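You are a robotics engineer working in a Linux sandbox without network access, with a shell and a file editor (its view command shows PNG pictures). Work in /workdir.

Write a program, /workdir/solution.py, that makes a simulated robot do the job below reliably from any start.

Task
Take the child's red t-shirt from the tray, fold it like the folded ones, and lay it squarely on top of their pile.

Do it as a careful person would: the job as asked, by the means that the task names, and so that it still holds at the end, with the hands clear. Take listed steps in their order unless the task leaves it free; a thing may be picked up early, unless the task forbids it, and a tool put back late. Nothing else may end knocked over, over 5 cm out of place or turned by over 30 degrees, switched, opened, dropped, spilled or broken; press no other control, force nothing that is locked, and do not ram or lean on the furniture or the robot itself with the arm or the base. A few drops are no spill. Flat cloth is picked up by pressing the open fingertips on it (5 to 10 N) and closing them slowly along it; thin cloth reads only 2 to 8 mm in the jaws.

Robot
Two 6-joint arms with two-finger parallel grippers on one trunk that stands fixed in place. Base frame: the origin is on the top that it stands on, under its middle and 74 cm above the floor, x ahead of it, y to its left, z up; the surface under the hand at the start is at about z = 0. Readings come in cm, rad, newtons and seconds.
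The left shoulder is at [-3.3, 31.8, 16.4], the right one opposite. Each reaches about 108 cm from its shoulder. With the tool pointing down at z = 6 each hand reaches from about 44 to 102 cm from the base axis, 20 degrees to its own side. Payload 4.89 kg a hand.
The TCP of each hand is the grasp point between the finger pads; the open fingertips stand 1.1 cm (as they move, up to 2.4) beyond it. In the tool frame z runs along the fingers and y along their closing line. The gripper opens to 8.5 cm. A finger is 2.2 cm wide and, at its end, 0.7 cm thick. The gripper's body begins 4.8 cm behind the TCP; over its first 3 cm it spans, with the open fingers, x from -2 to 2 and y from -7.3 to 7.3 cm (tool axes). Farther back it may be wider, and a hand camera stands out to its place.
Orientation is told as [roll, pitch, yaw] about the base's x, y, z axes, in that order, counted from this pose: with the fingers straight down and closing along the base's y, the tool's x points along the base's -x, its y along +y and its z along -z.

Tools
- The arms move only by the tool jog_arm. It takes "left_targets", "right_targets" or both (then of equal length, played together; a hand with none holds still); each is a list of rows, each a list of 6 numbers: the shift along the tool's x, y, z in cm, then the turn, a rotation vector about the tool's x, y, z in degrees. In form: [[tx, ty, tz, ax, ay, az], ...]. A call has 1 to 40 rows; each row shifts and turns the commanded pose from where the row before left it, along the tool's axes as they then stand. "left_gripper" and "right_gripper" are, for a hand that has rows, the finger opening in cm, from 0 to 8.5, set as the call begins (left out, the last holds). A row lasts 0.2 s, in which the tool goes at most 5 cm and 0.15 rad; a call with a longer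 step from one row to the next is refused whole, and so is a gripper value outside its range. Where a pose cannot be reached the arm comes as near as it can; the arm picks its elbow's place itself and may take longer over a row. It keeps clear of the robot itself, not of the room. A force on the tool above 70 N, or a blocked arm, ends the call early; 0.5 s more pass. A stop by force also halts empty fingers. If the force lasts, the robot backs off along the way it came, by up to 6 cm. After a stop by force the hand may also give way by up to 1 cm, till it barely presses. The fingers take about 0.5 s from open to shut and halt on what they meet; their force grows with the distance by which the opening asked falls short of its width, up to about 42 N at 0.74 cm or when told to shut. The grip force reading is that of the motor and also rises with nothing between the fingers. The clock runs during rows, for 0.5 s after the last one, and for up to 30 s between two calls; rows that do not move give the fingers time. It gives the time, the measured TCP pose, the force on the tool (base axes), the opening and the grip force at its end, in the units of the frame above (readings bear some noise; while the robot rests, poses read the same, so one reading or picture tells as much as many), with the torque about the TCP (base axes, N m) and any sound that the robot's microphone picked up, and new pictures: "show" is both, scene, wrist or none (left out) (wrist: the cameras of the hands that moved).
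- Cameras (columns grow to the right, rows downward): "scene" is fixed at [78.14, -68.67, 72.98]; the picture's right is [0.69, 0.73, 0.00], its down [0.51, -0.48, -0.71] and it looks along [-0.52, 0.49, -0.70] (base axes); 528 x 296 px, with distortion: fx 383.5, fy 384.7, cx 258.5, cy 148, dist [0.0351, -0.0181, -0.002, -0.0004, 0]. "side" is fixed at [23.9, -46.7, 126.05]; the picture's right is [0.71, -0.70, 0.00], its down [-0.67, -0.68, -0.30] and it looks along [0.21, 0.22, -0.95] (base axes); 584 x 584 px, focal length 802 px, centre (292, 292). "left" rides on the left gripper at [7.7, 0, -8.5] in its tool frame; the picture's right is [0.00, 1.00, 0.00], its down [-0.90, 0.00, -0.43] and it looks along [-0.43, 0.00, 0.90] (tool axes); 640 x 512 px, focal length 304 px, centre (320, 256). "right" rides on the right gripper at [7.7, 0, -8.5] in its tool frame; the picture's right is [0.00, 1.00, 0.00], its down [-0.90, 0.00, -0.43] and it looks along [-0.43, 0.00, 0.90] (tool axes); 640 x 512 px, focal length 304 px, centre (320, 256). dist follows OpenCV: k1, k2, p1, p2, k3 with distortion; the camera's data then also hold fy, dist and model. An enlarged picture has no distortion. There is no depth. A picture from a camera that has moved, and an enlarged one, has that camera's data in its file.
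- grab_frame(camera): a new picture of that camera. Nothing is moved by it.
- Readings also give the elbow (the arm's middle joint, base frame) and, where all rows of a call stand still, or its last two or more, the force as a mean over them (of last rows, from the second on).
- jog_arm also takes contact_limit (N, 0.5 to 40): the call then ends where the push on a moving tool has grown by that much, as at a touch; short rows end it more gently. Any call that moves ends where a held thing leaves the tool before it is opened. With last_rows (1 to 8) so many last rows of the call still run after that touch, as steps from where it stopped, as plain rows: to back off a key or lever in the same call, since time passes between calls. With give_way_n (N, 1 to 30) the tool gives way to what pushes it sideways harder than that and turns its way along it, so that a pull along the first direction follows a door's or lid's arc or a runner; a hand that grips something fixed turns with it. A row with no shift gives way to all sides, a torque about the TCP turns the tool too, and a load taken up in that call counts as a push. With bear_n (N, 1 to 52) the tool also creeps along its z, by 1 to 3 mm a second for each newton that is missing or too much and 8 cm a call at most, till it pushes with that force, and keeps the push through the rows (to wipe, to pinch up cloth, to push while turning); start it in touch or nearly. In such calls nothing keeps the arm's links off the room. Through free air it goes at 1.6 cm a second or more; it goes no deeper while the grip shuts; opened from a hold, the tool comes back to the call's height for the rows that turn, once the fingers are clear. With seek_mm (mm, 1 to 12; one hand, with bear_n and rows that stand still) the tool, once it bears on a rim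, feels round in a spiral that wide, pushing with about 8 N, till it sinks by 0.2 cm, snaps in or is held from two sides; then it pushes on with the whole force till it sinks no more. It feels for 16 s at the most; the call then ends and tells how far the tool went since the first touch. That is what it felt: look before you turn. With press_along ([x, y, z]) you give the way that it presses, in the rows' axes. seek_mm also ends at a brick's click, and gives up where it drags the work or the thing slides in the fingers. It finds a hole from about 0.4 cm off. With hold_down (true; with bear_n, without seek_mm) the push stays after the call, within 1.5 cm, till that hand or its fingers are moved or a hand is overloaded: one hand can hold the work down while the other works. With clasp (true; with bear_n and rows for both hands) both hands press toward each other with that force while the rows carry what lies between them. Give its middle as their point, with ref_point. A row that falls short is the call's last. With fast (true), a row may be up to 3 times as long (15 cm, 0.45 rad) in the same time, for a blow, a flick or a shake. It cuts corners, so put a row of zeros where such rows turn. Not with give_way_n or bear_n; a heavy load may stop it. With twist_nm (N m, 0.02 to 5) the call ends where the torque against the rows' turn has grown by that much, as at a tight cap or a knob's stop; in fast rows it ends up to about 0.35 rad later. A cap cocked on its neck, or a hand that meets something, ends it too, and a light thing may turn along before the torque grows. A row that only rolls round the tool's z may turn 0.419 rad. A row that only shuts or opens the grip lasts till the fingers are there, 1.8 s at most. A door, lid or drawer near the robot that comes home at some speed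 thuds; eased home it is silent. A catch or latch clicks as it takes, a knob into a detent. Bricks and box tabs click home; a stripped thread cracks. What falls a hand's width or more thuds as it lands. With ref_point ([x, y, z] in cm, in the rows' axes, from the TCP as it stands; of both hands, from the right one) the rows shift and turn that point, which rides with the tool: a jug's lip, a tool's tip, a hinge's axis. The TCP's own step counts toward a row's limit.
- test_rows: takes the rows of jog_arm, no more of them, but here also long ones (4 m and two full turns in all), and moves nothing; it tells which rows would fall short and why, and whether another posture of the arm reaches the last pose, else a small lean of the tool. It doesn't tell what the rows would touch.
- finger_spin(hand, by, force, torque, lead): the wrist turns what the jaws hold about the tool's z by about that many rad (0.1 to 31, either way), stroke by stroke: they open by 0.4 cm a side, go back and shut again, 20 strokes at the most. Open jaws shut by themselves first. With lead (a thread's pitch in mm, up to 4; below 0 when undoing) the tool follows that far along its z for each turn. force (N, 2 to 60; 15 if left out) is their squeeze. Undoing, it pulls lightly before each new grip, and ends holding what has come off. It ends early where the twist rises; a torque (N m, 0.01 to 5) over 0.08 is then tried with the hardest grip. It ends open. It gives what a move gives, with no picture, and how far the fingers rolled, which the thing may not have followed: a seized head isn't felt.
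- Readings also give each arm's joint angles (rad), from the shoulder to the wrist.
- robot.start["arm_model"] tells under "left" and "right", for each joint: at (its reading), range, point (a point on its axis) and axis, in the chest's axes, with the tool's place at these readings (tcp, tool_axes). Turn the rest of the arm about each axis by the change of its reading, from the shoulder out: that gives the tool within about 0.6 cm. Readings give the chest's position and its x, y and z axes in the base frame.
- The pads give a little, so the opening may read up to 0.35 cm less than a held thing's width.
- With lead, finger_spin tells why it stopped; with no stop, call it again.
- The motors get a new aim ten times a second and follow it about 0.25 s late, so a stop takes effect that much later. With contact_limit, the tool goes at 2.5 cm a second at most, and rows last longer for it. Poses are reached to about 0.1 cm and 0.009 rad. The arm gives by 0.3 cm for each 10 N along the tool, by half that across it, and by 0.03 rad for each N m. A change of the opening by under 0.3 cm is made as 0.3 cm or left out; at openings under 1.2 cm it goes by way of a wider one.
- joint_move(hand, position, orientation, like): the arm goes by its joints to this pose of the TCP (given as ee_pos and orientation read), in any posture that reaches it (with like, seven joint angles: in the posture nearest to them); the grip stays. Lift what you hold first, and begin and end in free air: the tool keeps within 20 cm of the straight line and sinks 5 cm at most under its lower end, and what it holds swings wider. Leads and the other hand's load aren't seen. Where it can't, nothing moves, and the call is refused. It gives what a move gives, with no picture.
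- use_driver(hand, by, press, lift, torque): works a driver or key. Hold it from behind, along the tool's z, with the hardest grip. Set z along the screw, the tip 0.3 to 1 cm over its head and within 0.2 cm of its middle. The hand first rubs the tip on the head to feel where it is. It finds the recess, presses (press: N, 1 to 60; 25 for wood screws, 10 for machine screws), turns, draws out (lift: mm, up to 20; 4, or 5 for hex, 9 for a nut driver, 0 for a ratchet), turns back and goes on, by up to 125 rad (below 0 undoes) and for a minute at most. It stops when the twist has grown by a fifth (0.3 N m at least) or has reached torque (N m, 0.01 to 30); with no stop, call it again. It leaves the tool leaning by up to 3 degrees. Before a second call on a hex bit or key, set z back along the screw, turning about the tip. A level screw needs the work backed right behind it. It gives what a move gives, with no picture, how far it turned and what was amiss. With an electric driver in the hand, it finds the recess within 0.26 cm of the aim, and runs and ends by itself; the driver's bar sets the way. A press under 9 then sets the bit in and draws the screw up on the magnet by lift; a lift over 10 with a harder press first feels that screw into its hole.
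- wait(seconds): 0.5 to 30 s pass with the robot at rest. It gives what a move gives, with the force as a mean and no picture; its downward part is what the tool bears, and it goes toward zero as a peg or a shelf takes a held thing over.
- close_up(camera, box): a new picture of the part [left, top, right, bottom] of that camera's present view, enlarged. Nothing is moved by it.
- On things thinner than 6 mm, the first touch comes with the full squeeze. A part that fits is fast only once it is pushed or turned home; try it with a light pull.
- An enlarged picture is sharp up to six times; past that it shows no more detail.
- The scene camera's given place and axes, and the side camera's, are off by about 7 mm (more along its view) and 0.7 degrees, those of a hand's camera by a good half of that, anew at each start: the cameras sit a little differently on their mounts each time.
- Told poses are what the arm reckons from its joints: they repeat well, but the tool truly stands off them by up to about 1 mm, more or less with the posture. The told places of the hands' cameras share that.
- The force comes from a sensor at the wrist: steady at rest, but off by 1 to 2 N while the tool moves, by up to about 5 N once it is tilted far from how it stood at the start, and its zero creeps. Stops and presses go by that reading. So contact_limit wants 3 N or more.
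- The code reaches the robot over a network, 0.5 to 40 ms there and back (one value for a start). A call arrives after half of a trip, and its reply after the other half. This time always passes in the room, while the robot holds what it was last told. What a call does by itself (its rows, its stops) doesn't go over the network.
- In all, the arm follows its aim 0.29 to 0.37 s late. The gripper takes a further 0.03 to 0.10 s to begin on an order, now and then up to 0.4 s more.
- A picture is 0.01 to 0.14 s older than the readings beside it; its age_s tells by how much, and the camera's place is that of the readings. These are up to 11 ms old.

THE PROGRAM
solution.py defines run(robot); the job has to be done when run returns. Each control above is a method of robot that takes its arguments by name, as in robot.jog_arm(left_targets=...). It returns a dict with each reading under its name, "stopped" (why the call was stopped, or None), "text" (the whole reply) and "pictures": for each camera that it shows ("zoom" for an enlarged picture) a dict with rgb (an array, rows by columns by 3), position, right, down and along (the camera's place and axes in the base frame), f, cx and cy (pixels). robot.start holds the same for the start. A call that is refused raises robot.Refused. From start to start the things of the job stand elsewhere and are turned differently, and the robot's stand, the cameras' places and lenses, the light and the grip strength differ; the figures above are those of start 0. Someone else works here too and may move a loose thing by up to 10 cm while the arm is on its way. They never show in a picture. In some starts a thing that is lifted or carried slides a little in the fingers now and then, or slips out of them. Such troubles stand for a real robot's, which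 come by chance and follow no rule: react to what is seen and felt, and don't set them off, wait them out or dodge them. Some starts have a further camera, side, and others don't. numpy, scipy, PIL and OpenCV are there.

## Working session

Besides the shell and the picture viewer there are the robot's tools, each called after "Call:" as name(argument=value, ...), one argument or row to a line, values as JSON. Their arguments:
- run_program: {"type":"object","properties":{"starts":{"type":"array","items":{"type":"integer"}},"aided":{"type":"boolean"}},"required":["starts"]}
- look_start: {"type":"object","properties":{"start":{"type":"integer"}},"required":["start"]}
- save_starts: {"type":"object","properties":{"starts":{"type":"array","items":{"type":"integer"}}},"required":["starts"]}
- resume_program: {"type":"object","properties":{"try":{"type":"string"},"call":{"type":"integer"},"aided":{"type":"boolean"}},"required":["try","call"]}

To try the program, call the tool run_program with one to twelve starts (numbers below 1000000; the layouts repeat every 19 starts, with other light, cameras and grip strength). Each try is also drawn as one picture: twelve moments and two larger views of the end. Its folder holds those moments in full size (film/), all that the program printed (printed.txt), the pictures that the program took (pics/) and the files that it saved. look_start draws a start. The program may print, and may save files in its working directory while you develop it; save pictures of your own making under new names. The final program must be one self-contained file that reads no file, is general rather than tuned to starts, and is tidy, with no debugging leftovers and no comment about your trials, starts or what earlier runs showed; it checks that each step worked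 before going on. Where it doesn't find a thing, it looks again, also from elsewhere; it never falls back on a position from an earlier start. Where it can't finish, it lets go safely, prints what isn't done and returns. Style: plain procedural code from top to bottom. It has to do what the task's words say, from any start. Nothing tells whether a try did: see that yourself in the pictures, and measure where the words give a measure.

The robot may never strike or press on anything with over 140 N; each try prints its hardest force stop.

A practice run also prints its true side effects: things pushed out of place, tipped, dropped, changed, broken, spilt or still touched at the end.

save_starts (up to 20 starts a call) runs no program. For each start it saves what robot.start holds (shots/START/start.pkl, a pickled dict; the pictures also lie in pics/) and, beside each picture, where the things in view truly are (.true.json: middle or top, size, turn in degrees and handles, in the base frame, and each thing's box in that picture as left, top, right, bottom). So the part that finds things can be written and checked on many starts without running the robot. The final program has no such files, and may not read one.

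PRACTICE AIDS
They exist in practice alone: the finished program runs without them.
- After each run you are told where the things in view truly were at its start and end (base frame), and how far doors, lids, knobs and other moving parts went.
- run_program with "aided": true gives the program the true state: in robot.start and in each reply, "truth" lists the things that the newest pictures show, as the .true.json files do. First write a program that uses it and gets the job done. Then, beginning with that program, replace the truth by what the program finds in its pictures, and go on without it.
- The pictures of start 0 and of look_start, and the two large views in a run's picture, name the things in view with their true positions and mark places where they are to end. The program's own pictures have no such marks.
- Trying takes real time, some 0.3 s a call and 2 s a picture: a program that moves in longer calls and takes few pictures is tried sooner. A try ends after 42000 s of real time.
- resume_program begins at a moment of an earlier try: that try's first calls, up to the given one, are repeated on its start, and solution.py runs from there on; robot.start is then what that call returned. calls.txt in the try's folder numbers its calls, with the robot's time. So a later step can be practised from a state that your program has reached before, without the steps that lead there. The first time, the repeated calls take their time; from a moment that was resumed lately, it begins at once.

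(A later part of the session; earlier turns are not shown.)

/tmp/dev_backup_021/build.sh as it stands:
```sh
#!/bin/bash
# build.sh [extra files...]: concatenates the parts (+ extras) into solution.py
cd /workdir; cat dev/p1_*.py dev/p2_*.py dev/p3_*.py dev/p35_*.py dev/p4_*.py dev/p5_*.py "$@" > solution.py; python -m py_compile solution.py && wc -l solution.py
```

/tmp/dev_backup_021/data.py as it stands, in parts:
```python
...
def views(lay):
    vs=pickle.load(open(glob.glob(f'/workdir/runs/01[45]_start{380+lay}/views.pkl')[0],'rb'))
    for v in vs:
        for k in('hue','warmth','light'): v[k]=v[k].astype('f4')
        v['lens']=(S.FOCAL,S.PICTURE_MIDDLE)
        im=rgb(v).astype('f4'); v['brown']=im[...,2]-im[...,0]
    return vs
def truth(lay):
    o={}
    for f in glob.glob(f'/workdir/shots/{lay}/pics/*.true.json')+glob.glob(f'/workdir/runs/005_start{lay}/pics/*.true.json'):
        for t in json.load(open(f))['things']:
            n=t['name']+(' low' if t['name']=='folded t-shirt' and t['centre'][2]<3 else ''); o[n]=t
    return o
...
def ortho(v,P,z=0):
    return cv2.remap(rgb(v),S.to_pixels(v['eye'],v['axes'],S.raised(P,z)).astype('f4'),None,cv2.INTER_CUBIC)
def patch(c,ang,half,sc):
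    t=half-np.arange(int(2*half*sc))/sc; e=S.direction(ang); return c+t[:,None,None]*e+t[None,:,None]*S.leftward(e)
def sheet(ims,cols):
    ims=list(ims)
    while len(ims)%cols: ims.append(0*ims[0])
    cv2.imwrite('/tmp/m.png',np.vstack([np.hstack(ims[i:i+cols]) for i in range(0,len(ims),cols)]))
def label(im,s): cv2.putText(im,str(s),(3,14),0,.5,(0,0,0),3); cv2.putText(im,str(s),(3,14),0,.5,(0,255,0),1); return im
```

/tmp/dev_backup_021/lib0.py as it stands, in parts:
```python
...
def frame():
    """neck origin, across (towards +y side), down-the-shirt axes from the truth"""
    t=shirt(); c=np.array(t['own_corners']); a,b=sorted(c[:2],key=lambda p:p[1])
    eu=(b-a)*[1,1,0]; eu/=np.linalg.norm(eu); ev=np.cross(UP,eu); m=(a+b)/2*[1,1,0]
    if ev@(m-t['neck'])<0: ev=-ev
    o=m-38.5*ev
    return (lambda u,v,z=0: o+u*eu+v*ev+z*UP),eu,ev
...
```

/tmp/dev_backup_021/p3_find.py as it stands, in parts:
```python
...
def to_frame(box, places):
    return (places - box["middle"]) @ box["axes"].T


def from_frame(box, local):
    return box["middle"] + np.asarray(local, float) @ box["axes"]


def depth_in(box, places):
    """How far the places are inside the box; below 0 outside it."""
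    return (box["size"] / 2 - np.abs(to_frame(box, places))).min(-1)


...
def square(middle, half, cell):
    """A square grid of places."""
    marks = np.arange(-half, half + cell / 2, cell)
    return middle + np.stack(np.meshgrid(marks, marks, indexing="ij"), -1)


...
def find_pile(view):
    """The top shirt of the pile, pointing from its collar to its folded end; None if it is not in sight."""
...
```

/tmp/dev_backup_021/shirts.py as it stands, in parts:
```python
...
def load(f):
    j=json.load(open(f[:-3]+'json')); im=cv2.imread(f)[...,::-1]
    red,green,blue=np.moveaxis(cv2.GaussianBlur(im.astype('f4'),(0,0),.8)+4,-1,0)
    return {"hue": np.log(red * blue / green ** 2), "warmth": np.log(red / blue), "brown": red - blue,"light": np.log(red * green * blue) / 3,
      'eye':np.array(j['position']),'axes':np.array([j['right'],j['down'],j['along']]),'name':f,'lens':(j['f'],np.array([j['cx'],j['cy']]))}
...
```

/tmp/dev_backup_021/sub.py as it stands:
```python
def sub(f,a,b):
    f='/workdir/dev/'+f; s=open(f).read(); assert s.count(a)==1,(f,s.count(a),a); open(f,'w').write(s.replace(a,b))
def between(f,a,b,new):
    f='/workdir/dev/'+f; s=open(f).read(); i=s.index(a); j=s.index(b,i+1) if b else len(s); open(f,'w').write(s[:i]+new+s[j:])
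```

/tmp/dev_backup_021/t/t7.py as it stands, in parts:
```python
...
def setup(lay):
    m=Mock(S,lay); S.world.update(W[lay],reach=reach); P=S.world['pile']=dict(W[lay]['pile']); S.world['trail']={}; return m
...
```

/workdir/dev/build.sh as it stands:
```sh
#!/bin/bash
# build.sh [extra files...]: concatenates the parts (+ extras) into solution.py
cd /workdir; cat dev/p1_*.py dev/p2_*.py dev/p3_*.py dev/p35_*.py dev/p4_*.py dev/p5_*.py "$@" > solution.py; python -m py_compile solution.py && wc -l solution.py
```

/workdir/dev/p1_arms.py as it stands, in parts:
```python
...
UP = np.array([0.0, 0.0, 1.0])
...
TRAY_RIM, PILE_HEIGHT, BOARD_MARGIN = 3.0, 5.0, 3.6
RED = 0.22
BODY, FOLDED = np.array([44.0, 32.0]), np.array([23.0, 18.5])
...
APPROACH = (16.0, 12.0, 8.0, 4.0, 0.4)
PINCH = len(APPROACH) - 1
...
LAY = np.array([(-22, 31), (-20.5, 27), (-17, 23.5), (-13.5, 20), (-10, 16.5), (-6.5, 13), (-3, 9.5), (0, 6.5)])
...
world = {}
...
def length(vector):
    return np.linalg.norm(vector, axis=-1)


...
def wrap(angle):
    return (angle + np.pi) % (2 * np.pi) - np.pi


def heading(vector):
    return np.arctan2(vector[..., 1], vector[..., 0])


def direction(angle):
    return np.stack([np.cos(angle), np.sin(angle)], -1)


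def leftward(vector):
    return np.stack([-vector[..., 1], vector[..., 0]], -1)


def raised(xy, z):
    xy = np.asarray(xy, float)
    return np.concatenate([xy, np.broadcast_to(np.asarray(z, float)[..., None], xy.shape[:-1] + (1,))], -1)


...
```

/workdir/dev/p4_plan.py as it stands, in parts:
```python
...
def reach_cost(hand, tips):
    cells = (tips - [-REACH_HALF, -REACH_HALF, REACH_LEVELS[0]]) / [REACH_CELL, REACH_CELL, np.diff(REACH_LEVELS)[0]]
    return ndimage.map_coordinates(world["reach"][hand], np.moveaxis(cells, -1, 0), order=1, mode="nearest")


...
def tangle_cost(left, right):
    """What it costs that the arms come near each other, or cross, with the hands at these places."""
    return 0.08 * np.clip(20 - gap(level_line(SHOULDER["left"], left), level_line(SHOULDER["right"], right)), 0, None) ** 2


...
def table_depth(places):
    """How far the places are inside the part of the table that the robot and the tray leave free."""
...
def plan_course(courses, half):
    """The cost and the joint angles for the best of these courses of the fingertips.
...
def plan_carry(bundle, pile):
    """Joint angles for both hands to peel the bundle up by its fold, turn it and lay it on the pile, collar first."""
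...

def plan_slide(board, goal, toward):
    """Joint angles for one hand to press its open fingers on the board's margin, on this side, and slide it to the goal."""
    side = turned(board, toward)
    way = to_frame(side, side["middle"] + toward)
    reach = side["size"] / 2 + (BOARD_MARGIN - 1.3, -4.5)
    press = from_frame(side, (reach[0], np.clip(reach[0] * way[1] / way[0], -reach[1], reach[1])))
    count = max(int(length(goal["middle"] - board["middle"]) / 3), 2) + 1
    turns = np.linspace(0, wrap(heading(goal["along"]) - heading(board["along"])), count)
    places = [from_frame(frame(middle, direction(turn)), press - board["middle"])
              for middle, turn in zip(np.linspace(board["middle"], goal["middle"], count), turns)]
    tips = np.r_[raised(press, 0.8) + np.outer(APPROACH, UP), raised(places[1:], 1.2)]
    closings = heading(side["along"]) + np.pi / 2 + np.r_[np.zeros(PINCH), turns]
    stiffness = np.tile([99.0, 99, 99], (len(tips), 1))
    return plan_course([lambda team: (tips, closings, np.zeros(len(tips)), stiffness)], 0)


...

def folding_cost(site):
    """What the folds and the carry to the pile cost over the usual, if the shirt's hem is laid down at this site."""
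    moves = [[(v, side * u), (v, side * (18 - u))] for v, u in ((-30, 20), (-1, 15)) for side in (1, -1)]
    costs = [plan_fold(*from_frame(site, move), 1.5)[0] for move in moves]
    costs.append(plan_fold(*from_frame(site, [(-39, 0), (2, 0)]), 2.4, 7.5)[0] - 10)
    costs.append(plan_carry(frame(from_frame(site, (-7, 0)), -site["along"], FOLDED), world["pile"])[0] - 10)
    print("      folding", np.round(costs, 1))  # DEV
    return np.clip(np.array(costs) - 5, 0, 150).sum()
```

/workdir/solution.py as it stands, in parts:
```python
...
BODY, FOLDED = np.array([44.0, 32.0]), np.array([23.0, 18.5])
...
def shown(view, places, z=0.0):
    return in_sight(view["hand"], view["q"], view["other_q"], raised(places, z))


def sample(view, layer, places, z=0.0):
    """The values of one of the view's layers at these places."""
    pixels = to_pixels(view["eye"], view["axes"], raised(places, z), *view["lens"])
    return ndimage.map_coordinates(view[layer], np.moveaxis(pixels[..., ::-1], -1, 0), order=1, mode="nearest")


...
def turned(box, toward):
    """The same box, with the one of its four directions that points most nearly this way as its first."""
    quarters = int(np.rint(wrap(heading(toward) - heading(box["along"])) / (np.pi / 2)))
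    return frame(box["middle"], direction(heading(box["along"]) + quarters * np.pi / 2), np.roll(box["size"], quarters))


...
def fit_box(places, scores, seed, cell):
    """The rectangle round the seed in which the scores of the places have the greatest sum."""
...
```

```bash
cd /workdir; cat dev/data.py; ls shots | head -50 | tr '\n' ' '; ls shots/2 shots/2/pics; python - <<'E'
import json,glob
for l in (2,3,6,14,0):
    seen={}
    for f in glob.glob(f'/workdir/shots/{l}/pics/*.true.json'):
        d=json.load(open(f))
        d=d if isinstance(d,list) else d.get('things',d)
        for t in d:
            seen[t['name']]={k:v for k,v in t.items() if k not in('box','name')}
    print(l)
    for k,v in seen.items(): print('  ',k,v)
E
```

```text
import sys,pickle,glob,json,numpy as np,cv2
sys.path[:0]=['/workdir','/workdir/dev']
import solution as S
def views(lay):
    vs=pickle.load(open(glob.glob(f'/workdir/runs/01[45]_start{380+lay}/views.pkl')[0],'rb'))
    for v in vs:
        for k in('hue','warmth','light'): v[k]=v[k].astype('f4')
        v['lens']=(S.FOCAL,S.PICTURE_MIDDLE)
        im=rgb(v).astype('f4'); v['brown']=im[...,2]-im[...,0]
    return vs
def truth(lay):
    o={}
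    for f in glob.glob(f'/workdir/shots/{lay}/pics/*.true.json')+glob.glob(f'/workdir/runs/005_start{lay}/pics/*.true.json'):
        for t in json.load(open(f))['things']:
            n=t['name']+(' low' if t['name']=='folded t-shirt' and t['centre'][2]<3 else ''); o[n]=t
    return o
def rgb(v):
    h,w,l=v['hue'],v['warmth'],v['light']; g=l-h/3; r=l+h/6+w/2; b=l+h/6-w/2
    return np.clip(np.exp(np.dstack([b,g,r]))-4,0,255).astype('u1')
def ortho(v,P,z=0):
    return cv2.remap(rgb(v),S.to_pixels(v['eye'],v['axes'],S.raised(P,z)).astype('f4'),None,cv2.INTER_CUBIC)
def patch(c,ang,half,sc):
    t=half-np.arange(int(2*half*sc))/sc; e=S.direction(ang); return c+t[:,None,None]*e+t[None,:,None]*S.leftward(e)
def sheet(ims,cols):
    ims=list(ims)
    while len(ims)%cols: ims.append(0*ims[0])
    cv2.imwrite('/tmp/m.png',np.vstack([np.hstack(ims[i:i+cols]) for i in range(0,len(ims),cols)]))
def label(im,s): cv2.putText(im,str(s),(3,14),0,.5,(0,0,0),3); cv2.putText(im,str(s),(3,14),0,.5,(0,255,0),1); return im
0 1 10 11 12 13 14 15 16 17 18 2 3 4 5 6 7 8 9 shots/2:
pics
start.pkl

shots/2/pics:
000_left.json
000_left.png
000_left.true.json
000_right.json
000_right.png
000_right.true.json
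000_scene.json
000_scene.png
000_scene.true.json
000_side.json
000_side.png
000_side.true.json
2
   small red t-shirt {'centre': [35.9, -2.0, 3.9], 'corners': [[30.8, -12.2, 0.5], [45.6, -8.1, 0.6], [41.2, 5.2, 0.6], [25.2, 2.7, 1.5]], 'top_z': 12.2, 'own_corners': [[39.2, 1.2, 0.7], [35.5, -0.7, 0.5], [27.9, 1.0, 0.5], [43.6, -9.0, 0.5]], 'lies_open': 0.21, 'neck': [32.4, -6.4, 1.1]}
   wash tray {'centre': [36.0, -2.8, 1.6], 'size': [26.5, 26.5, 3.2], 'yaw': 127.0, 'tilt': 0, 'foot_top_z': [0.0, 3.2]}
3
   small red t-shirt {'centre': [40.3, -1.0, 3.9], 'corners': [[35.0, -11.1, 0.5], [49.8, -7.3, 0.6], [45.8, 6.1, 0.6], [29.7, 3.9, 1.5]], 'top_z': 12.2, 'own_corners': [[43.7, 2.1, 0.7], [40.0, 0.3, 0.5], [32.3, 2.1, 0.5], [47.8, -8.2, 0.5]], 'lies_open': 0.21, 'neck': [36.8, -5.3, 1.1]}
   wash tray {'centre': [40.3, -1.8, 1.6], 'size': [26.5, 26.5, 3.2], 'yaw': 126.0, 'tilt': 0, 'foot_top_z': [0.0, 3.2]}
6
   small red t-shirt {'centre': [35.6, -1.0, 3.9], 'corners': [[31.9, -11.8, 0.5], [46.0, -5.7, 0.6], [39.9, 6.8, 0.6], [24.3, 2.2, 1.5]], 'top_z': 12.1, 'own_corners': [[38.4, 2.6, 0.7], [35.0, 0.2, 0.5], [27.2, 0.9, 0.5], [44.1, -6.9, 0.5]], 'lies_open': 0.2, 'neck': [32.7, -5.8, 1.1]}
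   wash tray {'centre': [35.7, -1.8, 1.6], 'size': [26.5, 26.5, 3.2], 'yaw': 135.0, 'tilt': 0, 'foot_top_z': [0.0, 3.2]}
14
   small red t-shirt {'centre': [28.4, 0.5, 3.9], 'corners': [[27.8, -10.9, 0.5], [39.7, -1.3, 0.6], [30.5, 9.2, 0.6], [16.7, 0.5, 1.5]], 'top_z': 12.1, 'own_corners': [[30.2, 4.7, 0.7], [27.6, 1.5, 0.5], [19.8, 0.1, 0.5], [38.2, -2.9, 0.5]], 'lies_open': 0.21, 'neck': [27.0, -4.9, 1.1]}
   wash tray {'centre': [28.8, -0.2, 1.6], 'size': [26.5, 26.5, 3.2], 'yaw': 150.0, 'tilt': 0, 'foot_top_z': [0.0, 3.2]}
0
   small red t-shirt {'centre': [54.9, -38.4, 3.9], 'corners': [[44.1, -41.9, 0.5], [57.4, -49.6, 0.6], [63.8, -37.1, 0.6], [50.8, -27.4, 1.5]], 'top_z': 12.1, 'own_corners': [[59.6, -38.5, 0.7], [55.6, -37.2, 0.5], [51.5, -30.5, 0.5], [55.4, -48.7, 0.5]], 'lies_open': 0.2, 'neck': [49.5, -38.9, 1.1]}
   wash tray {'centre': [54.5, -38.9, 1.6], 'size': [26.5, 26.5, 3.2], 'yaw': 81.0, 'tilt': 0, 'foot_top_z': [0.0, 3.2]}
```

```bash
cd /workdir; ls runs/030_start505 runs/030_start505/pics; cat runs/021_start505/log.txt | grep -v "option\|folding\|apart\|hover\|neck"; cat dev/t/mkworlds.py dev/t/reach_c.py
```

```text
runs/030_start505:
calls.txt
film
film.png
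log.txt
pics
printed.txt
solution.py
state.pkl

runs/030_start505/pics:
162_left.json
162_left.png
163_scene.json
163_scene.png
164_left.json
164_left.png
167_left.json
167_left.png
174_zoom.json
174_zoom.png
176_zoom.json
176_zoom.png
178_zoom.json
178_zoom.png
180_zoom.json
180_zoom.png
182_zoom.json
182_zoom.png
 15.1   19    calibrate left [0.1 0.6] 0.8
 32.2   35    calibrate right [0.1 0.1] 0.82
 57.4   64    pile (array([-22.4,  50.9]), array([22.3, 18.4]), np.float64(30.0))
 61.3  105 pass sleeves 1 [[22.3, 4.5], [40.6, -3.3]] relay -1 [-36.  14.] -105
108.0  437    pinch [('left', 0.43, [22.3, 4.5, 3.0], 0), ('right', 0.5, [40.6, -3.3, 3.1], 0)]
128.6  822 pass sleeves 1 [[-56.8, 19.2], [-16.3, 6.7]] sleeves -1 [-52.  28.] 145
185.2 1034    pinch [('left', 0.61, [-16.2, 6.8, 2.7], 0), ('right', 0.4, [-56.8, 19.2, 2.6], 0)]
200.6 1257 pass hem 1 [[-25.0, 21.2], [-43.4, 0.9]] hem 1 [-24.   2.] -40
243.8 1383    pinch [('left', 0.4, [-25.1, 21.0, 2.6], 1), ('right', 0.32, [-43.3, 1.0, 2.6], 1)]
259.7 1567    flat? [42.3 33. ] [3.6 4.7] [-2.8 -1.5] 0.8 1338.125
259.7 1568 fold [-34.6  35.1] [-45.4  22.2] ['left'] 1.0
281.6 1637    pinch [('left', 0.29, [-34.5, 35.1, 2.8], 0)]
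289.9 1718    sides 1 sleeve 9.9 -14.8/8.8 -20.9/9.0 -18.9/8.9 -16.2/9.3 -16.2/12.0 -16.2/14.8 -15.4/15.5 v 0.1 41.9
289.9 1719 fold [-16.6  15.1] [-22.3   7.8] ['left'] 6.0
298.8 1761    pinch [('left', 0.25, [-16.7, 15.0, 2.6], 0)]
306.8 1826    sides 1 hem 9.4 -15.2/8.8 -21.1/8.8 -16.5/9.0 -16.2/9.3 -16.1/9.2 -16.0/8.8 -15.1/9.0 v 0.2 42.5
306.8 1826 fold [-57.2   5.1] [-45.7  20. ] ['left'] 1.0
318.8 1880    pinch [('left', 0.4, [-57.2, 5.1, 2.8], 0)]
327.3 1941    sides -1 sleeve 10.1 -9.8/8.8 -10.3/8.9 -10.2/8.8 -10.5/9.2 -11.6/9.1 -12.7/8.9 -13.2/9.1 v 0.2 42.3
327.3 1941 fold [-31.2  -5.9] [-27.2   0.9] ['left'] 13.0
338.8 1984    pinch [('left', 0.4, [-31.7, -5.7, 2.8], 15)]
346.4 2032    sides -1 hem 9.5 -9.6/8.7 -10.1/8.9 -10.3/9.0 -10.3/9.2 -9.0/9.1 -7.9/8.5 -7.1/8.9 v 0.2 43.1
346.4 2033    collar 7.7 32.5
372.6 2127    pinch [('left', 0.36, [-47.0, 31.2, 2.8], 0), ('right', 0.4, [-57.1, 19.0, 2.9], 15)]
383.6 2237    box [21.5 18.5] -9.3/8.8 -9.0/9.1 -9.0/9.3 -9.4/9.7 -9.2/10.0 -9.3/10.4 -8.8/10.0 v -11.4 11.3
386.8 2240    pile (array([-22.5,  50.5]), array([22.3 , 18.15]), np.float64(31.0))
386.8 2241 carry ['left'] 9.2 22.6
410.3 2334    pinch [('left', 0.86, [-34.1, 10.4, 3.0], 1)]
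430.0 2529    box [19. 19.] -9.7/4.0 -9.9/8.7 -9.0/11.6 -9.4/11.7 -9.5/9.5 -9.0/5.1 -7.2/1.1 v -10.8 11.1
430.0 2529    result -8.1/9.8 -13.2/11.1 -11.8/10.7 -8.8/9.6 -7.5/7.6 -5.8/5.7 -4.3/3.8 v -13.9 7.4
import sys; sys.path.insert(0,'/workdir/dev')
from data import *
W={}
for lay in range(19):
    vs=views(lay); S.world['table']=S.find_table(vs)
    piles=[p for p in (S.find_pile(v) for v in vs) if p and abs(p['size']-S.FOLDED).max()<2]
    t=truth(lay)['wash tray']; tray=S.frame(t['centre'][:2],S.direction(np.radians(t['yaw'])),(26.5,26.5))
    W[lay]=dict(table=S.world['table'],pile=piles[-1],tray=tray); print(lay,W[lay]['table']['size'],piles[-1]['middle'].round(1),round(np.degrees(S.heading(piles[-1]['along']))),end=' | ')
pickle.dump(W,open('/workdir/dev/worlds.pkl','wb'))
from t7 import *
g=np.meshgrid(np.radians(np.arange(0,360,15)),np.radians(np.arange(0,90,4)),indexing='ij')
for lay in (2,3,6,7,11,13,14,16):
    setup(lay); t=truth(lay); y=t.get('folded t-shirt'); P=S.world['pile']
    if y: P=S.turned(S.frame(y['centre'][:2],S.direction(np.radians(y['yaw']))),P['along'])
    o=[]
    for shift in (0,3,6,10,15,20):
        tip=S.raised(S.from_frame(P,(-9-shift,7.8)),6.5)
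        b=np.radians(np.arange(0,360,3))[:,None]; l=np.radians(np.arange(0,90,2))[None]
        ax=S.leaning(b,0,l,0); q=S.joints_for('right',tip-2.4*ax[...,2],ax)*[1,1,1,1,1,0]
        c=S.clearance('right',q); ok=(c>0).any(0)
        o.append('%d:%.1f/%s'%(shift,c.max(),int(np.degrees(l[0,ok.argmax()])) if ok.any() else '-'))
    print(lay,P['middle'].round(1),round(np.degrees(S.heading(P['along']))),*o, 'edge',[round(float(S.depth_in(S.world['table'],S.from_frame(P,(s,0)))),1) for s in (14,-14,-40)])
```

```bash
cd /workdir/dev; python - <<'E'
from data import *
W=pickle.load(open('/workdir/dev/worlds.pkl','rb'))
ims=[]
for lay in range(19):
    t=truth(lay); P=W[lay]['pile']
    o=[]
    for n,x in t.items():
        if 'red' in n or 'tray' in n: continue
        o.append((n[:10],S.to_frame(P,np.array(x['centre'][:2])).round(1).tolist(),x['centre'][2],x['size'],round(float(np.degrees(S.wrap(4*(np.radians(x['yaw'])-S.heading(P['along'])))/4)),1)))
    print(lay,P['middle'].round(1),round(np.degrees(S.heading(P['along']))),o)
    if lay in (2,3,6,7,11,13,14,16):
        S.world['table']=W[lay]['table']
        vs=views(lay); v=[v for v in vs if S.find_pile(v) and abs(S.find_pile(v)['size']-S.FOLDED).max()<2][-1]
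        ims.append(label(ortho(v,patch(P['middle'],S.heading(P['along']),22,8),0.8),(lay,v['eye'].round().tolist())))
sheet(ims,4)
E
```

```text
0 [53.1 36.1] -6 []
1 [51.5 27.9] 4 [('folded t-s', [0.3, -1.0], 3.9, [18.9, 22.9, 2.1], 0.0), ('folded t-s', [0.1, -0.3], 1.8, [18.9, 22.9, 2.1], -3.0), ('linen boar', [0.4, -0.5], 0.4, [24.0, 28.0, 0.8], -2.0)]
2 [-17.6  49.5] 46 []
3 [-13.1  50.9] 54 []
4 [51.9 15.9] 23 [('folded t-s', [-0.3, -0.3], 3.9, [18.9, 22.9, 2.1], -1.0), ('folded t-s', [-0.1, 0.5], 1.8, [18.9, 22.9, 2.1], -3.0), ('linen boar', [-0.1, 0.2], 0.4, [24.0, 28.0, 0.8], -2.0)]
5 [20.6 15.7] 66 [('folded t-s', [-0.1, -0.5], 3.9, [18.9, 22.9, 2.1], -1.0), ('folded t-s', [-0.1, 0.2], 1.8, [18.9, 22.9, 2.1], -3.0), ('linen boar', [-0.0, 0.0], 0.4, [24.0, 28.0, 0.8], -2.0)]
6 [-21.4  46.3] 27 []
7 [-16.2  48.2] 47 []
8 [17.4 15. ] 67 []
9 [51.3 34.1] 6 []
10 [43.5 34.4] 1 []
11 [-22.1  50.7] 30 []
12 [53.8 23.4] -24 [('folded t-s', [-0.4, -0.1], 3.9, [18.9, 22.9, 2.1], -1.0), ('folded t-s', [0.1, 0.3], 1.8, [18.9, 22.9, 2.1], -4.0)]
13 [-15.2  47.7] 54 []
14 [-19.5  48.3] 61 []
15 [36.8 19.1] -28 [('folded t-s', [0.1, -0.5], 3.9, [18.9, 22.9, 2.1], -2.0), ('folded t-s', [0.6, -0.0], 1.8, [18.9, 22.9, 2.1], -4.0), ('linen boar', [0.2, -0.1], 0.4, [24.0, 28.0, 0.8], -3.0)]
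16 [-22.   50.1] 42 []
17 [54.4 17.2] -22 [('folded t-s', [0.4, -0.6], 3.9, [18.9, 22.9, 2.1], -1.0), ('folded t-s', [0.7, -0.2], 1.8, [18.9, 22.9, 2.1], -3.0), ('linen boar', [0.5, -0.1], 0.4, [24.0, 28.0, 0.8], -2.0)]
18 [16.3 20.9] 44 []
```

View /tmp/m.png

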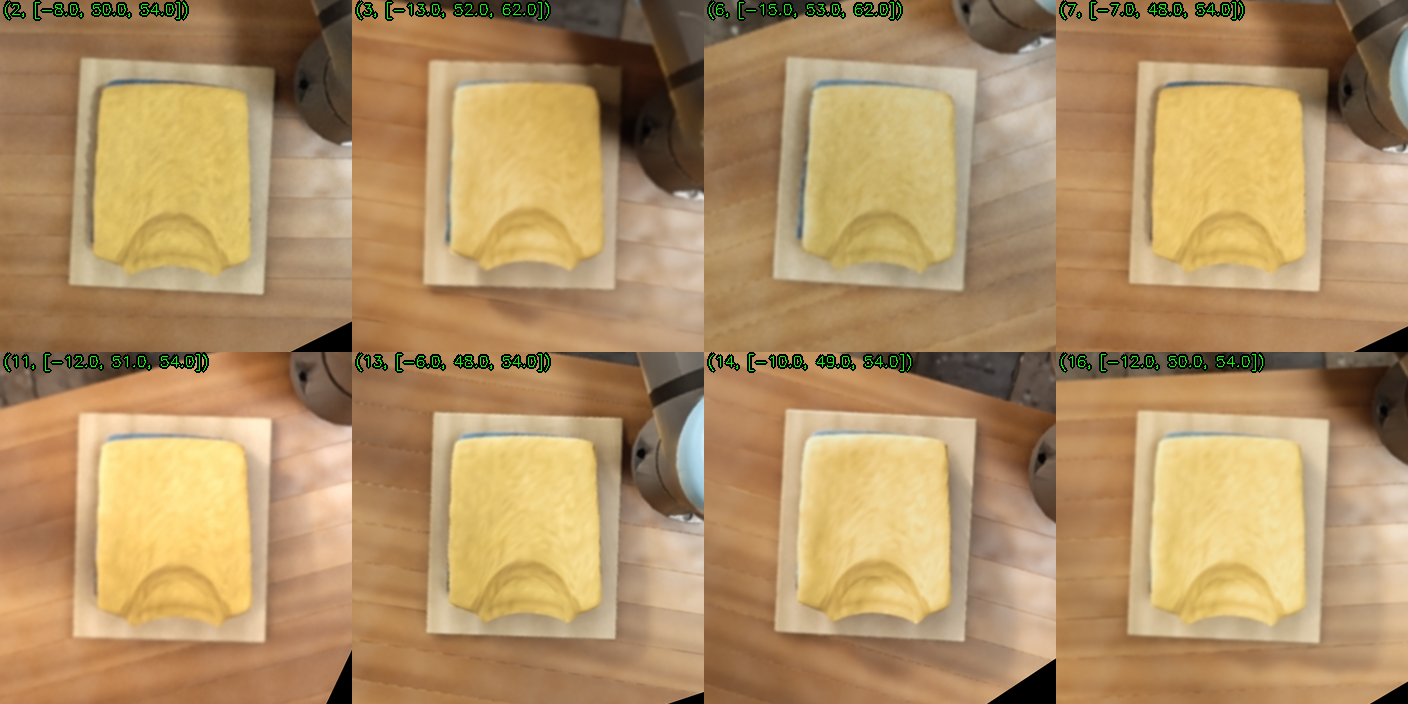

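```bash
cd /workdir/dev; cat > /tmp/e1.py <<'E'
from sub import *
between('p4_plan.py','def plan_slide','def folding_cost','''def board_poses(start, goal, count):
    """The frames through which the board goes from its start to a goal. It turns once it is under way."""
    shares, turn = np.linspace(0, 1, count), wrap(heading(goal["along"]) - heading(start["along"]))
    middles = start["middle"] + shares[:, None] * (goal["middle"] - start["middle"])
    return middles, heading(start["along"]) + turn * shares ** 1.5


def plan_slide(pile, goal):
    """Joint angles for one hand to press its open fingers on the margin of the pile's board and slide it to the goal."""
    turn = wrap(heading(goal["along"]) - heading(pile["along"]))
    middles, headings = board_poses(pile, goal, int(length(goal["middle"] - pile["middle"]) / 3 + abs(turn) / 0.15) + 2)

    def course(team, quarter):
        outs = headings + quarter * np.pi / 2
        places = middles + (pile["size"][quarter % 2] / 2 + BOARD_GRIP) * direction(outs)
        tips = np.r_[raised(places[0], 0.8) + np.outer(APPROACH, UP), raised(places[1:], 1.2)]
        return tips, np.r_[np.full(PINCH, outs[0]), outs] + np.pi / 2, np.zeros(len(tips)), np.full((len(tips), 3), 99.0)

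    return plan_course([functools.partial(course, quarter=quarter) for quarter in range(4)], 0)


def board_sites(bundle, pile):
    """Places to which the pile's board can be slid so that both hands reach it, with their costs, the best first."""
    shifts, turns = square(0, 48, 2.0).reshape(-1, 1, 2), np.radians(np.arange(-110, 111, 10))
    shifts, turns = np.repeat(shifts, len(turns), 1).reshape(-1, 2), np.tile(turns, len(shifts))
    cost = 0.2 * length(shifts) + 6 * np.abs(turns)

    def placed(local, share=1.0):
        along = direction(heading(pile["along"]) + turns * share ** 1.5)
        return pile["middle"] + share * shifts + local[0] * along + local[1] * leftward(along)

    sides = []
    for side in (7.5, -7.5):
        sides.append(0)
        for along, z in LAY[[1, 4, -1]]:
            left, right = (raised(placed((along + 9, u)), z) for u in (side, -side))
            sides[-1] += reach_cost("left", left) + reach_cost("right", right) + tangle_cost(left, right)
    cost += np.minimum(*sides)
    rim = square(0, 0.5, 0.125).reshape(-1, 2)
    for local in rim[np.abs(rim).max(1) > 0.49] * (pile["size"] + 2 * BOARD_MARGIN):
        shifts, turns, cost = shifts[cost < 90], turns[cost < 90], cost[cost < 90]
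        swept = np.array([placed(local, share) for share in np.linspace(0, 1, 9)])
        room = np.minimum(table_depth(swept), -depth_in(bundle, swept) - 3)
        cost[(room < np.minimum(room[0], 0) - 0.5).any(0)] = np.inf
    sites = []
    while len(sites) < 8 and cost.size and cost.min() < 90:
        best = cost.argmin()
        sites.append((cost[best], frame(placed((0, 0))[best], direction(heading(pile["along"]) + turns[best]), pile["size"])))
        cost[length(shifts - shifts[best]) + 20 * np.abs(turns - turns[best]) < 7] = np.inf
    return sites


''')
sub('p1_arms.py','RED = 0.22','BOARD_GRIP = 2.1\nRED = 0.22')
E
PYTHONPATH=. python /tmp/e1.py; ./build.sh dev/x_log.py; cd t; cat > t13.py <<'E'
from t7 import *
SITES={2:[(-20,4,-40)],3:[(-22,4,-45)],6:[(-22,2,-35)],7:[(-20,4,-40)],11:[(-24,2,-40)],13:[(-20,2,-45)],14:[(-20,2,-40)],16:[(-16,4,-25)],5:[(8,-14,155)],8:[(24,-22,-140),(8,-14,155)],18:[(24,-22,-140),(10,-14,155)],9:[(22,10,160)],15:[(16,-6,160)]}
for lay in map(int,sys.argv[1:]):
    setup(lay); P=S.world['pile']
    for x,y,a in SITES[lay]+[(-54,22,150)]*bool(P['middle'][0]<0):
        site=S.frame((x,y),S.direction(np.radians(a))); B=S.frame(S.from_frame(site,(-7,0)),-site['along'],S.FOLDED); t=time.time()
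        o=['direct %.0f'%S.plan_carry(B,P)[0]]
        if P['middle'][0]<30:
            bs=S.board_sites(B,P); o.append('%.1fs'%(time.time()-t))
            for c,G in bs[:6]:
                o.append('%s %.0f r%.0f c%.0f s%.0f'%(G['middle'].astype(int),np.degrees(S.heading(G['along'])),c,S.plan_carry(B,G)[0],S.plan_slide(P,G)[0]))
        print(lay,P['middle'].astype(int),int(np.degrees(S.heading(P['along']))),a,*o,round(time.time()-t),sep=' | ',flush=True)
E
export OMP_NUM_THREADS=1; (python t13.py 2 3 6 7 > /tmp/a.txt 2>&1 &  python t13.py 11 13 14 16 > /tmp/b.txt 2>&1; wait); cat /tmp/a.txt /tmp/b.txt
```

```text
1396 solution.py
2 | [-17  49] | 46 | -40 | direct inf | 0.4s | [-53  31] 6 r24 cinf s0 | [-51  33] -14 r27 cinf s0 | [-47  33] 16 r27 cinf s0 | [-57  33] 16 r28 cinf s0 | [-29  39] 6 r30 cinf s0 | [-55  35] -4 r30 cinf s0 | 3
2 | [-17  49] | 46 | 150 | direct inf | 0.4s | [-27  37] 156 r38 cinf sinf | [-23  33] 146 r40 cinf sinf | [-29  43] -4 r40 cinf s2 | [-33  41] 156 r42 cinf s0 | [-35  41] -34 r51 c66 sinf | [-27  43] 16 r55 cinf s0 | 6
3 | [-13  50] | 54 | -45 | direct inf | 0.3s | [-55  32] 4 r28 cinf s0 | [-51  34] -6 r29 cinf s0 | [-57  34] 24 r32 cinf s0 | [-47  34] 154 r33 c36 s0 | [-57  32] -16 r33 cinf s1 | [-41  36] 134 r34 c38 s0 | 6
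3 | [-13  50] | 54 | 150 | direct inf | 0.4s | [-25  34] 154 r35 cinf sinf | [-31  38] 154 r40 cinf s1 | [-27  38] 164 r41 cinf sinf | [-39  42] 154 r53 cinf s0 | [-23  32] 134 r53 cinf s0 | [-25  36] 54 r53 cinf s0 | 3
6 | [-21  46] | 26 | -35 | direct inf | 0.6s | [-53  26] 27 r18 cinf s0 | [-57  26] 17 r19 cinf s0 | [-51  30] 7 r19 cinf s0 | [-25  36] 7 r21 cinf s0 | [-57  22] 37 r22 cinf s0 | [-61  28] 27 r22 cinf s0 | 3
6 | [-21  46] | 26 | 150 | direct inf | 1.4s | [-19  32] 27 r19 cinf s0 | [-15  26] 27 r19 cinf s0 | [-19  36] 17 r20 cinf s0 | [-13  18] 27 r21 cinf s0 | [-15  30] 17 r21 cinf s0 | [-23  40] 7 r24 cinf s0 | 7
7 | [-16  48] | 47 | -40 | direct inf | 0.3s | [-48  34] 7 r26 cinf s0 | [-58  34] -3 r31 cinf s0 | [-46  34] 147 r31 c36 s0 | [-52  34] 27 r32 cinf s0 | [-56  32] -23 r32 cinf s1 | [-54  36] -13 r32 cinf s4 | 5
7 | [-16  48] | 47 | 150 | direct inf | 0.4s | [-26  36] 157 r36 cinf sinf | [-32  40] 157 r44 cinf s1 | [-20  32] 147 r49 cinf sinf | [-24  34] 137 r53 cinf s1 | [-30  44] 7 r57 cinf s0 | [-16  36] 127 r60 cinf sinf | 4
11 | [-22  50] | 29 | -40 | direct inf | 0.5s | [-54  26] 30 r20 cinf s0 | [-56  28] 10 r20 cinf s0 | [-52  30] 20 r21 cinf s0 | [-24  36] 0 r23 cinf s0 | [-56  22] 40 r23 cinf s0 | [-54  32] 0 r24 cinf s0 | 3
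11 | [-22  50] | 29 | 150 | direct inf | 1.1s | [-22  38] 0 r25 cinf s0 | [-22  36] 30 r25 cinf s0 | [-26  40] -10 r28 cinf s0 | [-22  40] 20 r29 c70 s0 | [-24  36] -20 r32 c76 s0 | [-22  44] 10 r33 cinf s0 | 8
13 | [-15  47] | 54 | -45 | direct inf | 0.3s | [-51  29] 14 r23 cinf s0 | [-49  33] 4 r26 cinf s0 | [-53  31] -6 r27 cinf s0 | [-43  33] 144 r29 c35 s0 | [-47  31] 154 r29 c32 s0 | [-45  35] -6 r29 cinf s0 | 6
13 | [-15  47] | 54 | 150 | direct inf | 0.4s | [-25  35] 154 r35 cinf sinf | [-29  39] 164 r38 cinf sinf | [-21  31] 144 r42 cinf sinf | [-29  43] 4 r45 cinf s0 | [-33  41] 154 r46 cinf s0 | [-41  45] 164 r59 cinf s0 | 5
14 | [-19  48] | 61 | -40 | direct inf | 0.4s | [-55  24] 11 r22 cinf s0 | [-53  28] 21 r23 cinf s0 | [-49  30] 11 r24 cinf s0 | [-55  28] 1 r24 cinf s0 | [-57  26] 31 r24 cinf s0 | [-45  30] 141 r25 c24 s0 | 5
14 | [-19  48] | 61 | 150 | direct inf | 0.3s | [-23  40] 11 r28 cinf s0 | [-25  40] -9 r30 cinf s0 | [-11  28] 141 r31 cinf sinf | [-23  38] 31 r31 cinf s0 | [-21  32] 151 r32 cinf sinf | [-9 22] 171 r34 cinf sinf | 5
16 | [-21  50] | 42 | -25 | direct inf | 0.5s | [-53  24] 22 r19 cinf s0 | [-53  28] 12 r21 cinf s0 | [-57  24] 32 r21 cinf s0 | [-51  20] 42 r22 cinf s0 | [-57  26] 2 r22 cinf s0 | [-49  26] 32 r22 cinf s0 | 4
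16 | [-21  50] | 42 | 150 | direct inf | 0.3s | [-23  40] 2 r26 cinf s0 | [-21  40] 22 r29 c67 s0 | [-25  38] -18 r32 c75 s0 | [-25  44] -8 r32 cinf s3 | [-11  28] 142 r33 cinf sinf | [-21  44] 12 r33 cinf s0 | 7
```

```bash
cd /workdir/dev; cat > /tmp/e1.py <<'E'
from sub import *
between('p4_plan.py','    sides = []\n    for side in (7.5','    rim = square','''    def pair_cost(left, right):
        return reach_cost("left", left) + reach_cost("right", right) + tangle_cost(left, right)

    corners = raised(from_frame(bundle, [[(9, 7.5)], [(9, -7.5)]]), 0.5)
    side = 7.5 if pair_cost(*corners) < pair_cost(*corners[::-1]) else -7.5
    for along, z in LAY[[1, 4, -1]]:
        cost += pair_cost(*(raised(placed((along + 9, u)), z) for u in (side, -side)))
''')
sub('p4_plan.py','np.arange(-110, 111, 10)','np.arange(-130, 131, 10)')
E
PYTHONPATH=. python /tmp/e1.py; ./build.sh dev/x_log.py; cd t; export OMP_NUM_THREADS=1; (python t13.py 2 3 6 7 > /tmp/a.txt 2>&1 &  python t13.py 11 13 14 16 > /tmp/b.txt 2>&1; wait); cat /tmp/a.txt /tmp/b.txt
```

```text
1396 solution.py
2 | [-17  49] | 46 | -40 | direct inf | 0.4s | [-47  33] 156 r31 c37 s0 | [-53  31] 166 r33 c37 s0 | [-45  35] 126 r33 c29 s0 | [-49  33] 176 r34 c41 s0 | [-39  37] 136 r35 c41 s0 | [-45  37] 166 r35 c43 s0 | 12
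2 | [-17  49] | 46 | 150 | direct inf | 0.3s | [-29  43] -4 r40 cinf s2 | [-35  41] -34 r51 c66 sinf | [-27  43] 16 r55 cinf s0 | [-25  41] 36 r59 c74 s0 | [-25  47] 6 r64 cinf s3 | [-31  41] -24 r66 c76 sinf | 8
3 | [-13  50] | 54 | -45 | direct inf | 0.2s | [-47  34] 154 r33 c36 s0 | [-51  32] 174 r33 c35 s0 | [-41  36] 134 r34 c38 s0 | [-55  32] -176 r35 c42 sinf | [-45  38] 174 r37 c50 s0 | [-49  36] -176 r38 c63 sinf | 12
3 | [-13  50] | 54 | 150 | direct inf | 0.3s | [-25  36] 54 r53 cinf s0 | [-27  42] 24 r54 cinf s0 | [-37  42] -36 r55 c73 sinf | [-31  42] -6 r59 cinf s2 | [-27  46] 4 r71 cinf s4 | [-35  44] -16 r73 c85 sinf | 8
6 | [-21  46] | 26 | -35 | direct inf | 0.2s | [-43  34] 147 r31 c33 s0 | [-47  32] 157 r31 c32 s0 | [-41  36] 127 r34 c32 s0 | [-47  34] 137 r34 c28 s0 | [-51  34] 147 r37 c30 s0 | [-43  38] 157 r38 c37 s0 | 12
6 | [-21  46] | 26 | 150 | direct inf | 1.5s | [-19  32] 27 r19 cinf s0 | [-15  26] 27 r19 cinf s0 | [-19  36] 17 r20 cinf s0 | [-13  18] 27 r21 cinf s0 | [-15  30] 17 r21 cinf s0 | [-23  40] 7 r24 cinf s0 | 8
7 | [-16  48] | 47 | -40 | direct inf | 0.2s | [-46  34] 147 r31 c36 s0 | [-50  32] 167 r32 c37 s0 | [-42  36] 127 r33 c35 s0 | [-44  38] 167 r36 c46 s0 | [-40  38] 147 r36 c44 s0 | [-54  34] 177 r36 c44 sinf | 12
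7 | [-16  48] | 47 | 150 | direct inf | 0.3s | [-30  44] 7 r57 cinf s0 | [-38  44] -33 r68 c80 sinf | [-34  44] -13 r69 c81 sinf | [-28  44] 27 r72 cinf s0 | [-28  40] 47 r76 cinf s0 | [-26  48] 17 r76 cinf s0 | 8
11 | [-22  50] | 29 | -40 | direct inf | 0.5s | [-48  32] 150 r31 c33 s0 | [-52  30] 160 r32 c30 s0 | [-44  34] 140 r33 c34 s0 | [-48  36] 160 r37 c38 s0 | [-44  38] 150 r40 c40 s0 | [-40  38] 130 r40 c41 s0 | 12
11 | [-22  50] | 29 | 150 | direct inf | 1.0s | [-22  38] 0 r25 cinf s0 | [-22  36] 30 r25 cinf s0 | [-26  40] -10 r28 cinf s0 | [-22  40] 20 r29 c70 s0 | [-24  36] -20 r32 c76 s0 | [-22  44] 10 r33 cinf s0 | 8
13 | [-15  47] | 54 | -45 | direct inf | 0.2s | [-43  33] 144 r29 c35 s0 | [-47  31] 154 r29 c32 s0 | [-51  29] 174 r30 c33 s0 | [-39  35] 134 r32 c38 s0 | [-47  33] 134 r32 c29 s0 | [-43  35] 124 r32 c30 s0 | 11
13 | [-15  47] | 54 | 150 | direct inf | 0.3s | [-29  43] 4 r45 cinf s0 | [-25  39] 44 r59 cinf s0 | [-37  43] -36 r60 c78 sinf | [-27  43] 24 r61 cinf s0 | [-35  43] -16 r70 c79 sinf | [-25  47] 14 r75 cinf s0 | 8
14 | [-19  48] | 61 | -40 | direct inf | 0.2s | [-45  30] 141 r25 c24 s0 | [-49  28] 161 r27 c25 s0 | [-39  34] 131 r27 c30 s0 | [-45  34] 151 r28 c34 s0 | [-53  28] 171 r29 c30 s0 | [-55  24] -169 r30 c34 sinf | 11
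14 | [-19  48] | 61 | 150 | direct inf | 0.5s | [-23  40] 11 r28 cinf s0 | [-25  40] -9 r30 cinf s0 | [-23  38] 31 r31 cinf s0 | [-23  44] 1 r35 cinf s0 | [-23  36] 51 r38 cinf s0 | [-27  38] -29 r39 c72 s1 | 8
16 | [-21  50] | 42 | -25 | direct inf | 0.2s | [-47  30] 142 r27 c24 s0 | [-43  32] 152 r29 c33 s0 | [-51  28] 162 r29 c26 s0 | [-47  28] 172 r30 c29 s0 | [-41  34] 122 r31 c29 s0 | [-47  34] 162 r31 c36 s0 | 11
16 | [-21  50] | 42 | 150 | direct inf | 0.3s | [-23  40] 2 r26 cinf s0 | [-21  40] 22 r29 c67 s0 | [-25  38] -18 r32 c75 s0 | [-25  44] -8 r32 cinf s3 | [-21  44] 12 r33 cinf s0 | [-23  38] 42 r35 cinf s0 | 8
```

```bash
cd /workdir/dev; cat > /tmp/t.py <<'E'
import sys; sys.path.insert(0,'/workdir/dev')
from data import *
from solution import *
W=pickle.load(open('/workdir/dev/worlds.pkl','rb'))
def find_pale(view, seed, z):
    places = square(seed, 30, 0.5)
    known = depth_in(world["table"], places) > 0
    known[known] = shown(view, places[known], z)
    tan = sample(view, "warmth", places, z) - 0.2 * sample(view, "light", places, z)
    hue, away = sample(view, "hue", places, z), length(places - seed)
    cloth = (hue > 0.15) | (hue < -0.2)
    inner, outer = tan[known & ~cloth & (away < 13)], tan[known & ~cloth & (away > 22)]
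    if min(len(inner), len(outer)) < 30 or np.median(outer) - np.median(inner) < 0.08:
        print('none',len(inner),np.median(outer) - np.median(inner)); return None,None
    tan = np.where(cloth & (away < 17), np.median(inner), np.where(known, tan, np.median(outer)))
    sc=ndimage.gaussian_filter(tan, 7) - tan - 0.01
    return fit_box(places, sc, seed, 0.5),tan
ims=[]
for lay in range(19):
    world['table']=W[lay]['table']; P=W[lay]['pile']; o=[]
    for v in views(lay):
        p=find_pile(v)
        if p and abs(p['size']-FOLDED).max()<2:
            b,tan=find_pale(v,p['middle'],0.8)
            if b:
                b=turned(b,p['along']); o.append((to_frame(p,b['middle']).round(1).tolist(),b['size'].tolist(),round(np.degrees(wrap(heading(b['along'])-heading(p['along']))))))
                last=tan
    print(lay,o); ims.append(label(cv2.resize(cv2.cvtColor(np.clip((last-np.median(last))*300+128,0,255).astype('u1'),cv2.COLOR_GRAY2BGR),(242,242)),lay))
sheet(ims,5)
E
python /tmp/t.py
```

```text
0 [([0.8, 0.5], [28.5, 24.0], -3), ([-0.3, -6.2], [28.0, 37.5], -3), ([-0.4, -7.5], [28.0, 40.0], -3)]
1 [([0.5, 0.5], [28.0, 24.0], -2), ([-0.1, -2.7], [28.0, 30.5], -2), ([-0.1, -2.7], [28.0, 30.5], -2)]
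2 [([0.0, 0.5], [28.0, 24.0], -2), ([-0.2, 0.8], [28.5, 24.5], -2), ([-0.2, 0.5], [28.5, 24.0], -3)]
3 [([0.0, 1.7], [28.0, 22.5], -1), ([0.0, 2.0], [28.0, 22.0], -1), ([0.1, 2.0], [28.0, 22.0], -2)]
4 [([-6.5, 0.5], [41.0, 23.5], -2), ([0.2, -0.0], [27.5, 24.0], -1), ([0.0, 0.2], [28.0, 23.5], -2)]
5 [([-0.3, -5.0], [28.0, 34.0], -3), ([0.0, 0.0], [28.0, 24.0], 0)]
6 [([-0.2, -5.0], [28.0, 35.0], -2), ([0.4, -4.5], [28.0, 34.0], -1), ([0.3, 0.5], [27.5, 24.0], -4)]
7 [([0.0, 0.7], [28.0, 23.5], -2), ([0.0, 0.5], [28.0, 24.0], -2), ([0.0, 0.5], [28.0, 24.0], -2)]
8 [([-0.3, -4.7], [28.0, 34.5], -4), ([0.0, 0.2], [28.0, 23.5], -1)]
9 [([0.8, 0.7], [27.5, 23.5], -4), ([-0.2, -6.0], [27.5, 36.0], -4), ([-0.2, -6.5], [27.5, 38.0], -4)]
10 [([0.5, 0.7], [27.0, 23.5], -3), ([-0.2, -4.0], [27.0, 32.0], -3), ([0.1, -4.3], [27.5, 32.5], -2)]
11 [([0.3, 0.5], [28.5, 24.0], -1), ([-0.1, -6.2], [28.0, 37.5], -1), ([-0.3, -8.0], [28.0, 41.0], -2)]
12 [([0.8, 0.5], [28.5, 24.0], -2), ([-0.2, -6.0], [28.0, 37.0], -2), ([-0.3, -8.5], [28.0, 42.0], -2)]
13 [([0.3, 0.7], [27.5, 23.5], -2), ([0.0, 0.5], [28.0, 24.0], -1), ([0.3, 0.5], [27.5, 24.0], -2)]
14 [([0.5, 0.5], [28.0, 24.0], -3), ([0.3, 0.2], [28.5, 24.5], -3), ([0.5, 0.5], [28.0, 24.0], -3)]
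15 [([0.4, -4.5], [28.0, 35.0], -1), ([0.3, 0.7], [28.5, 24.5], -3), ([0.0, 0.7], [28.0, 24.5], -3)]
16 [([0.3, 0.5], [28.5, 24.0], -2), ([-0.2, -4.7], [28.0, 34.5], -3), ([0.3, 0.5], [28.5, 24.0], -3)]
17 [([1.0, 0.7], [28.0, 24.5], -2), ([-0.1, -3.5], [28.0, 32.0], -2), ([0.1, -3.8], [27.5, 32.5], -2)]
18 [([-0.5, -2.5], [27.5, 23.0], -5), ([-0.0, -1.2], [28.0, 26.5], -2), ([-0.0, -0.7], [28.0, 25.5], -3)]
```

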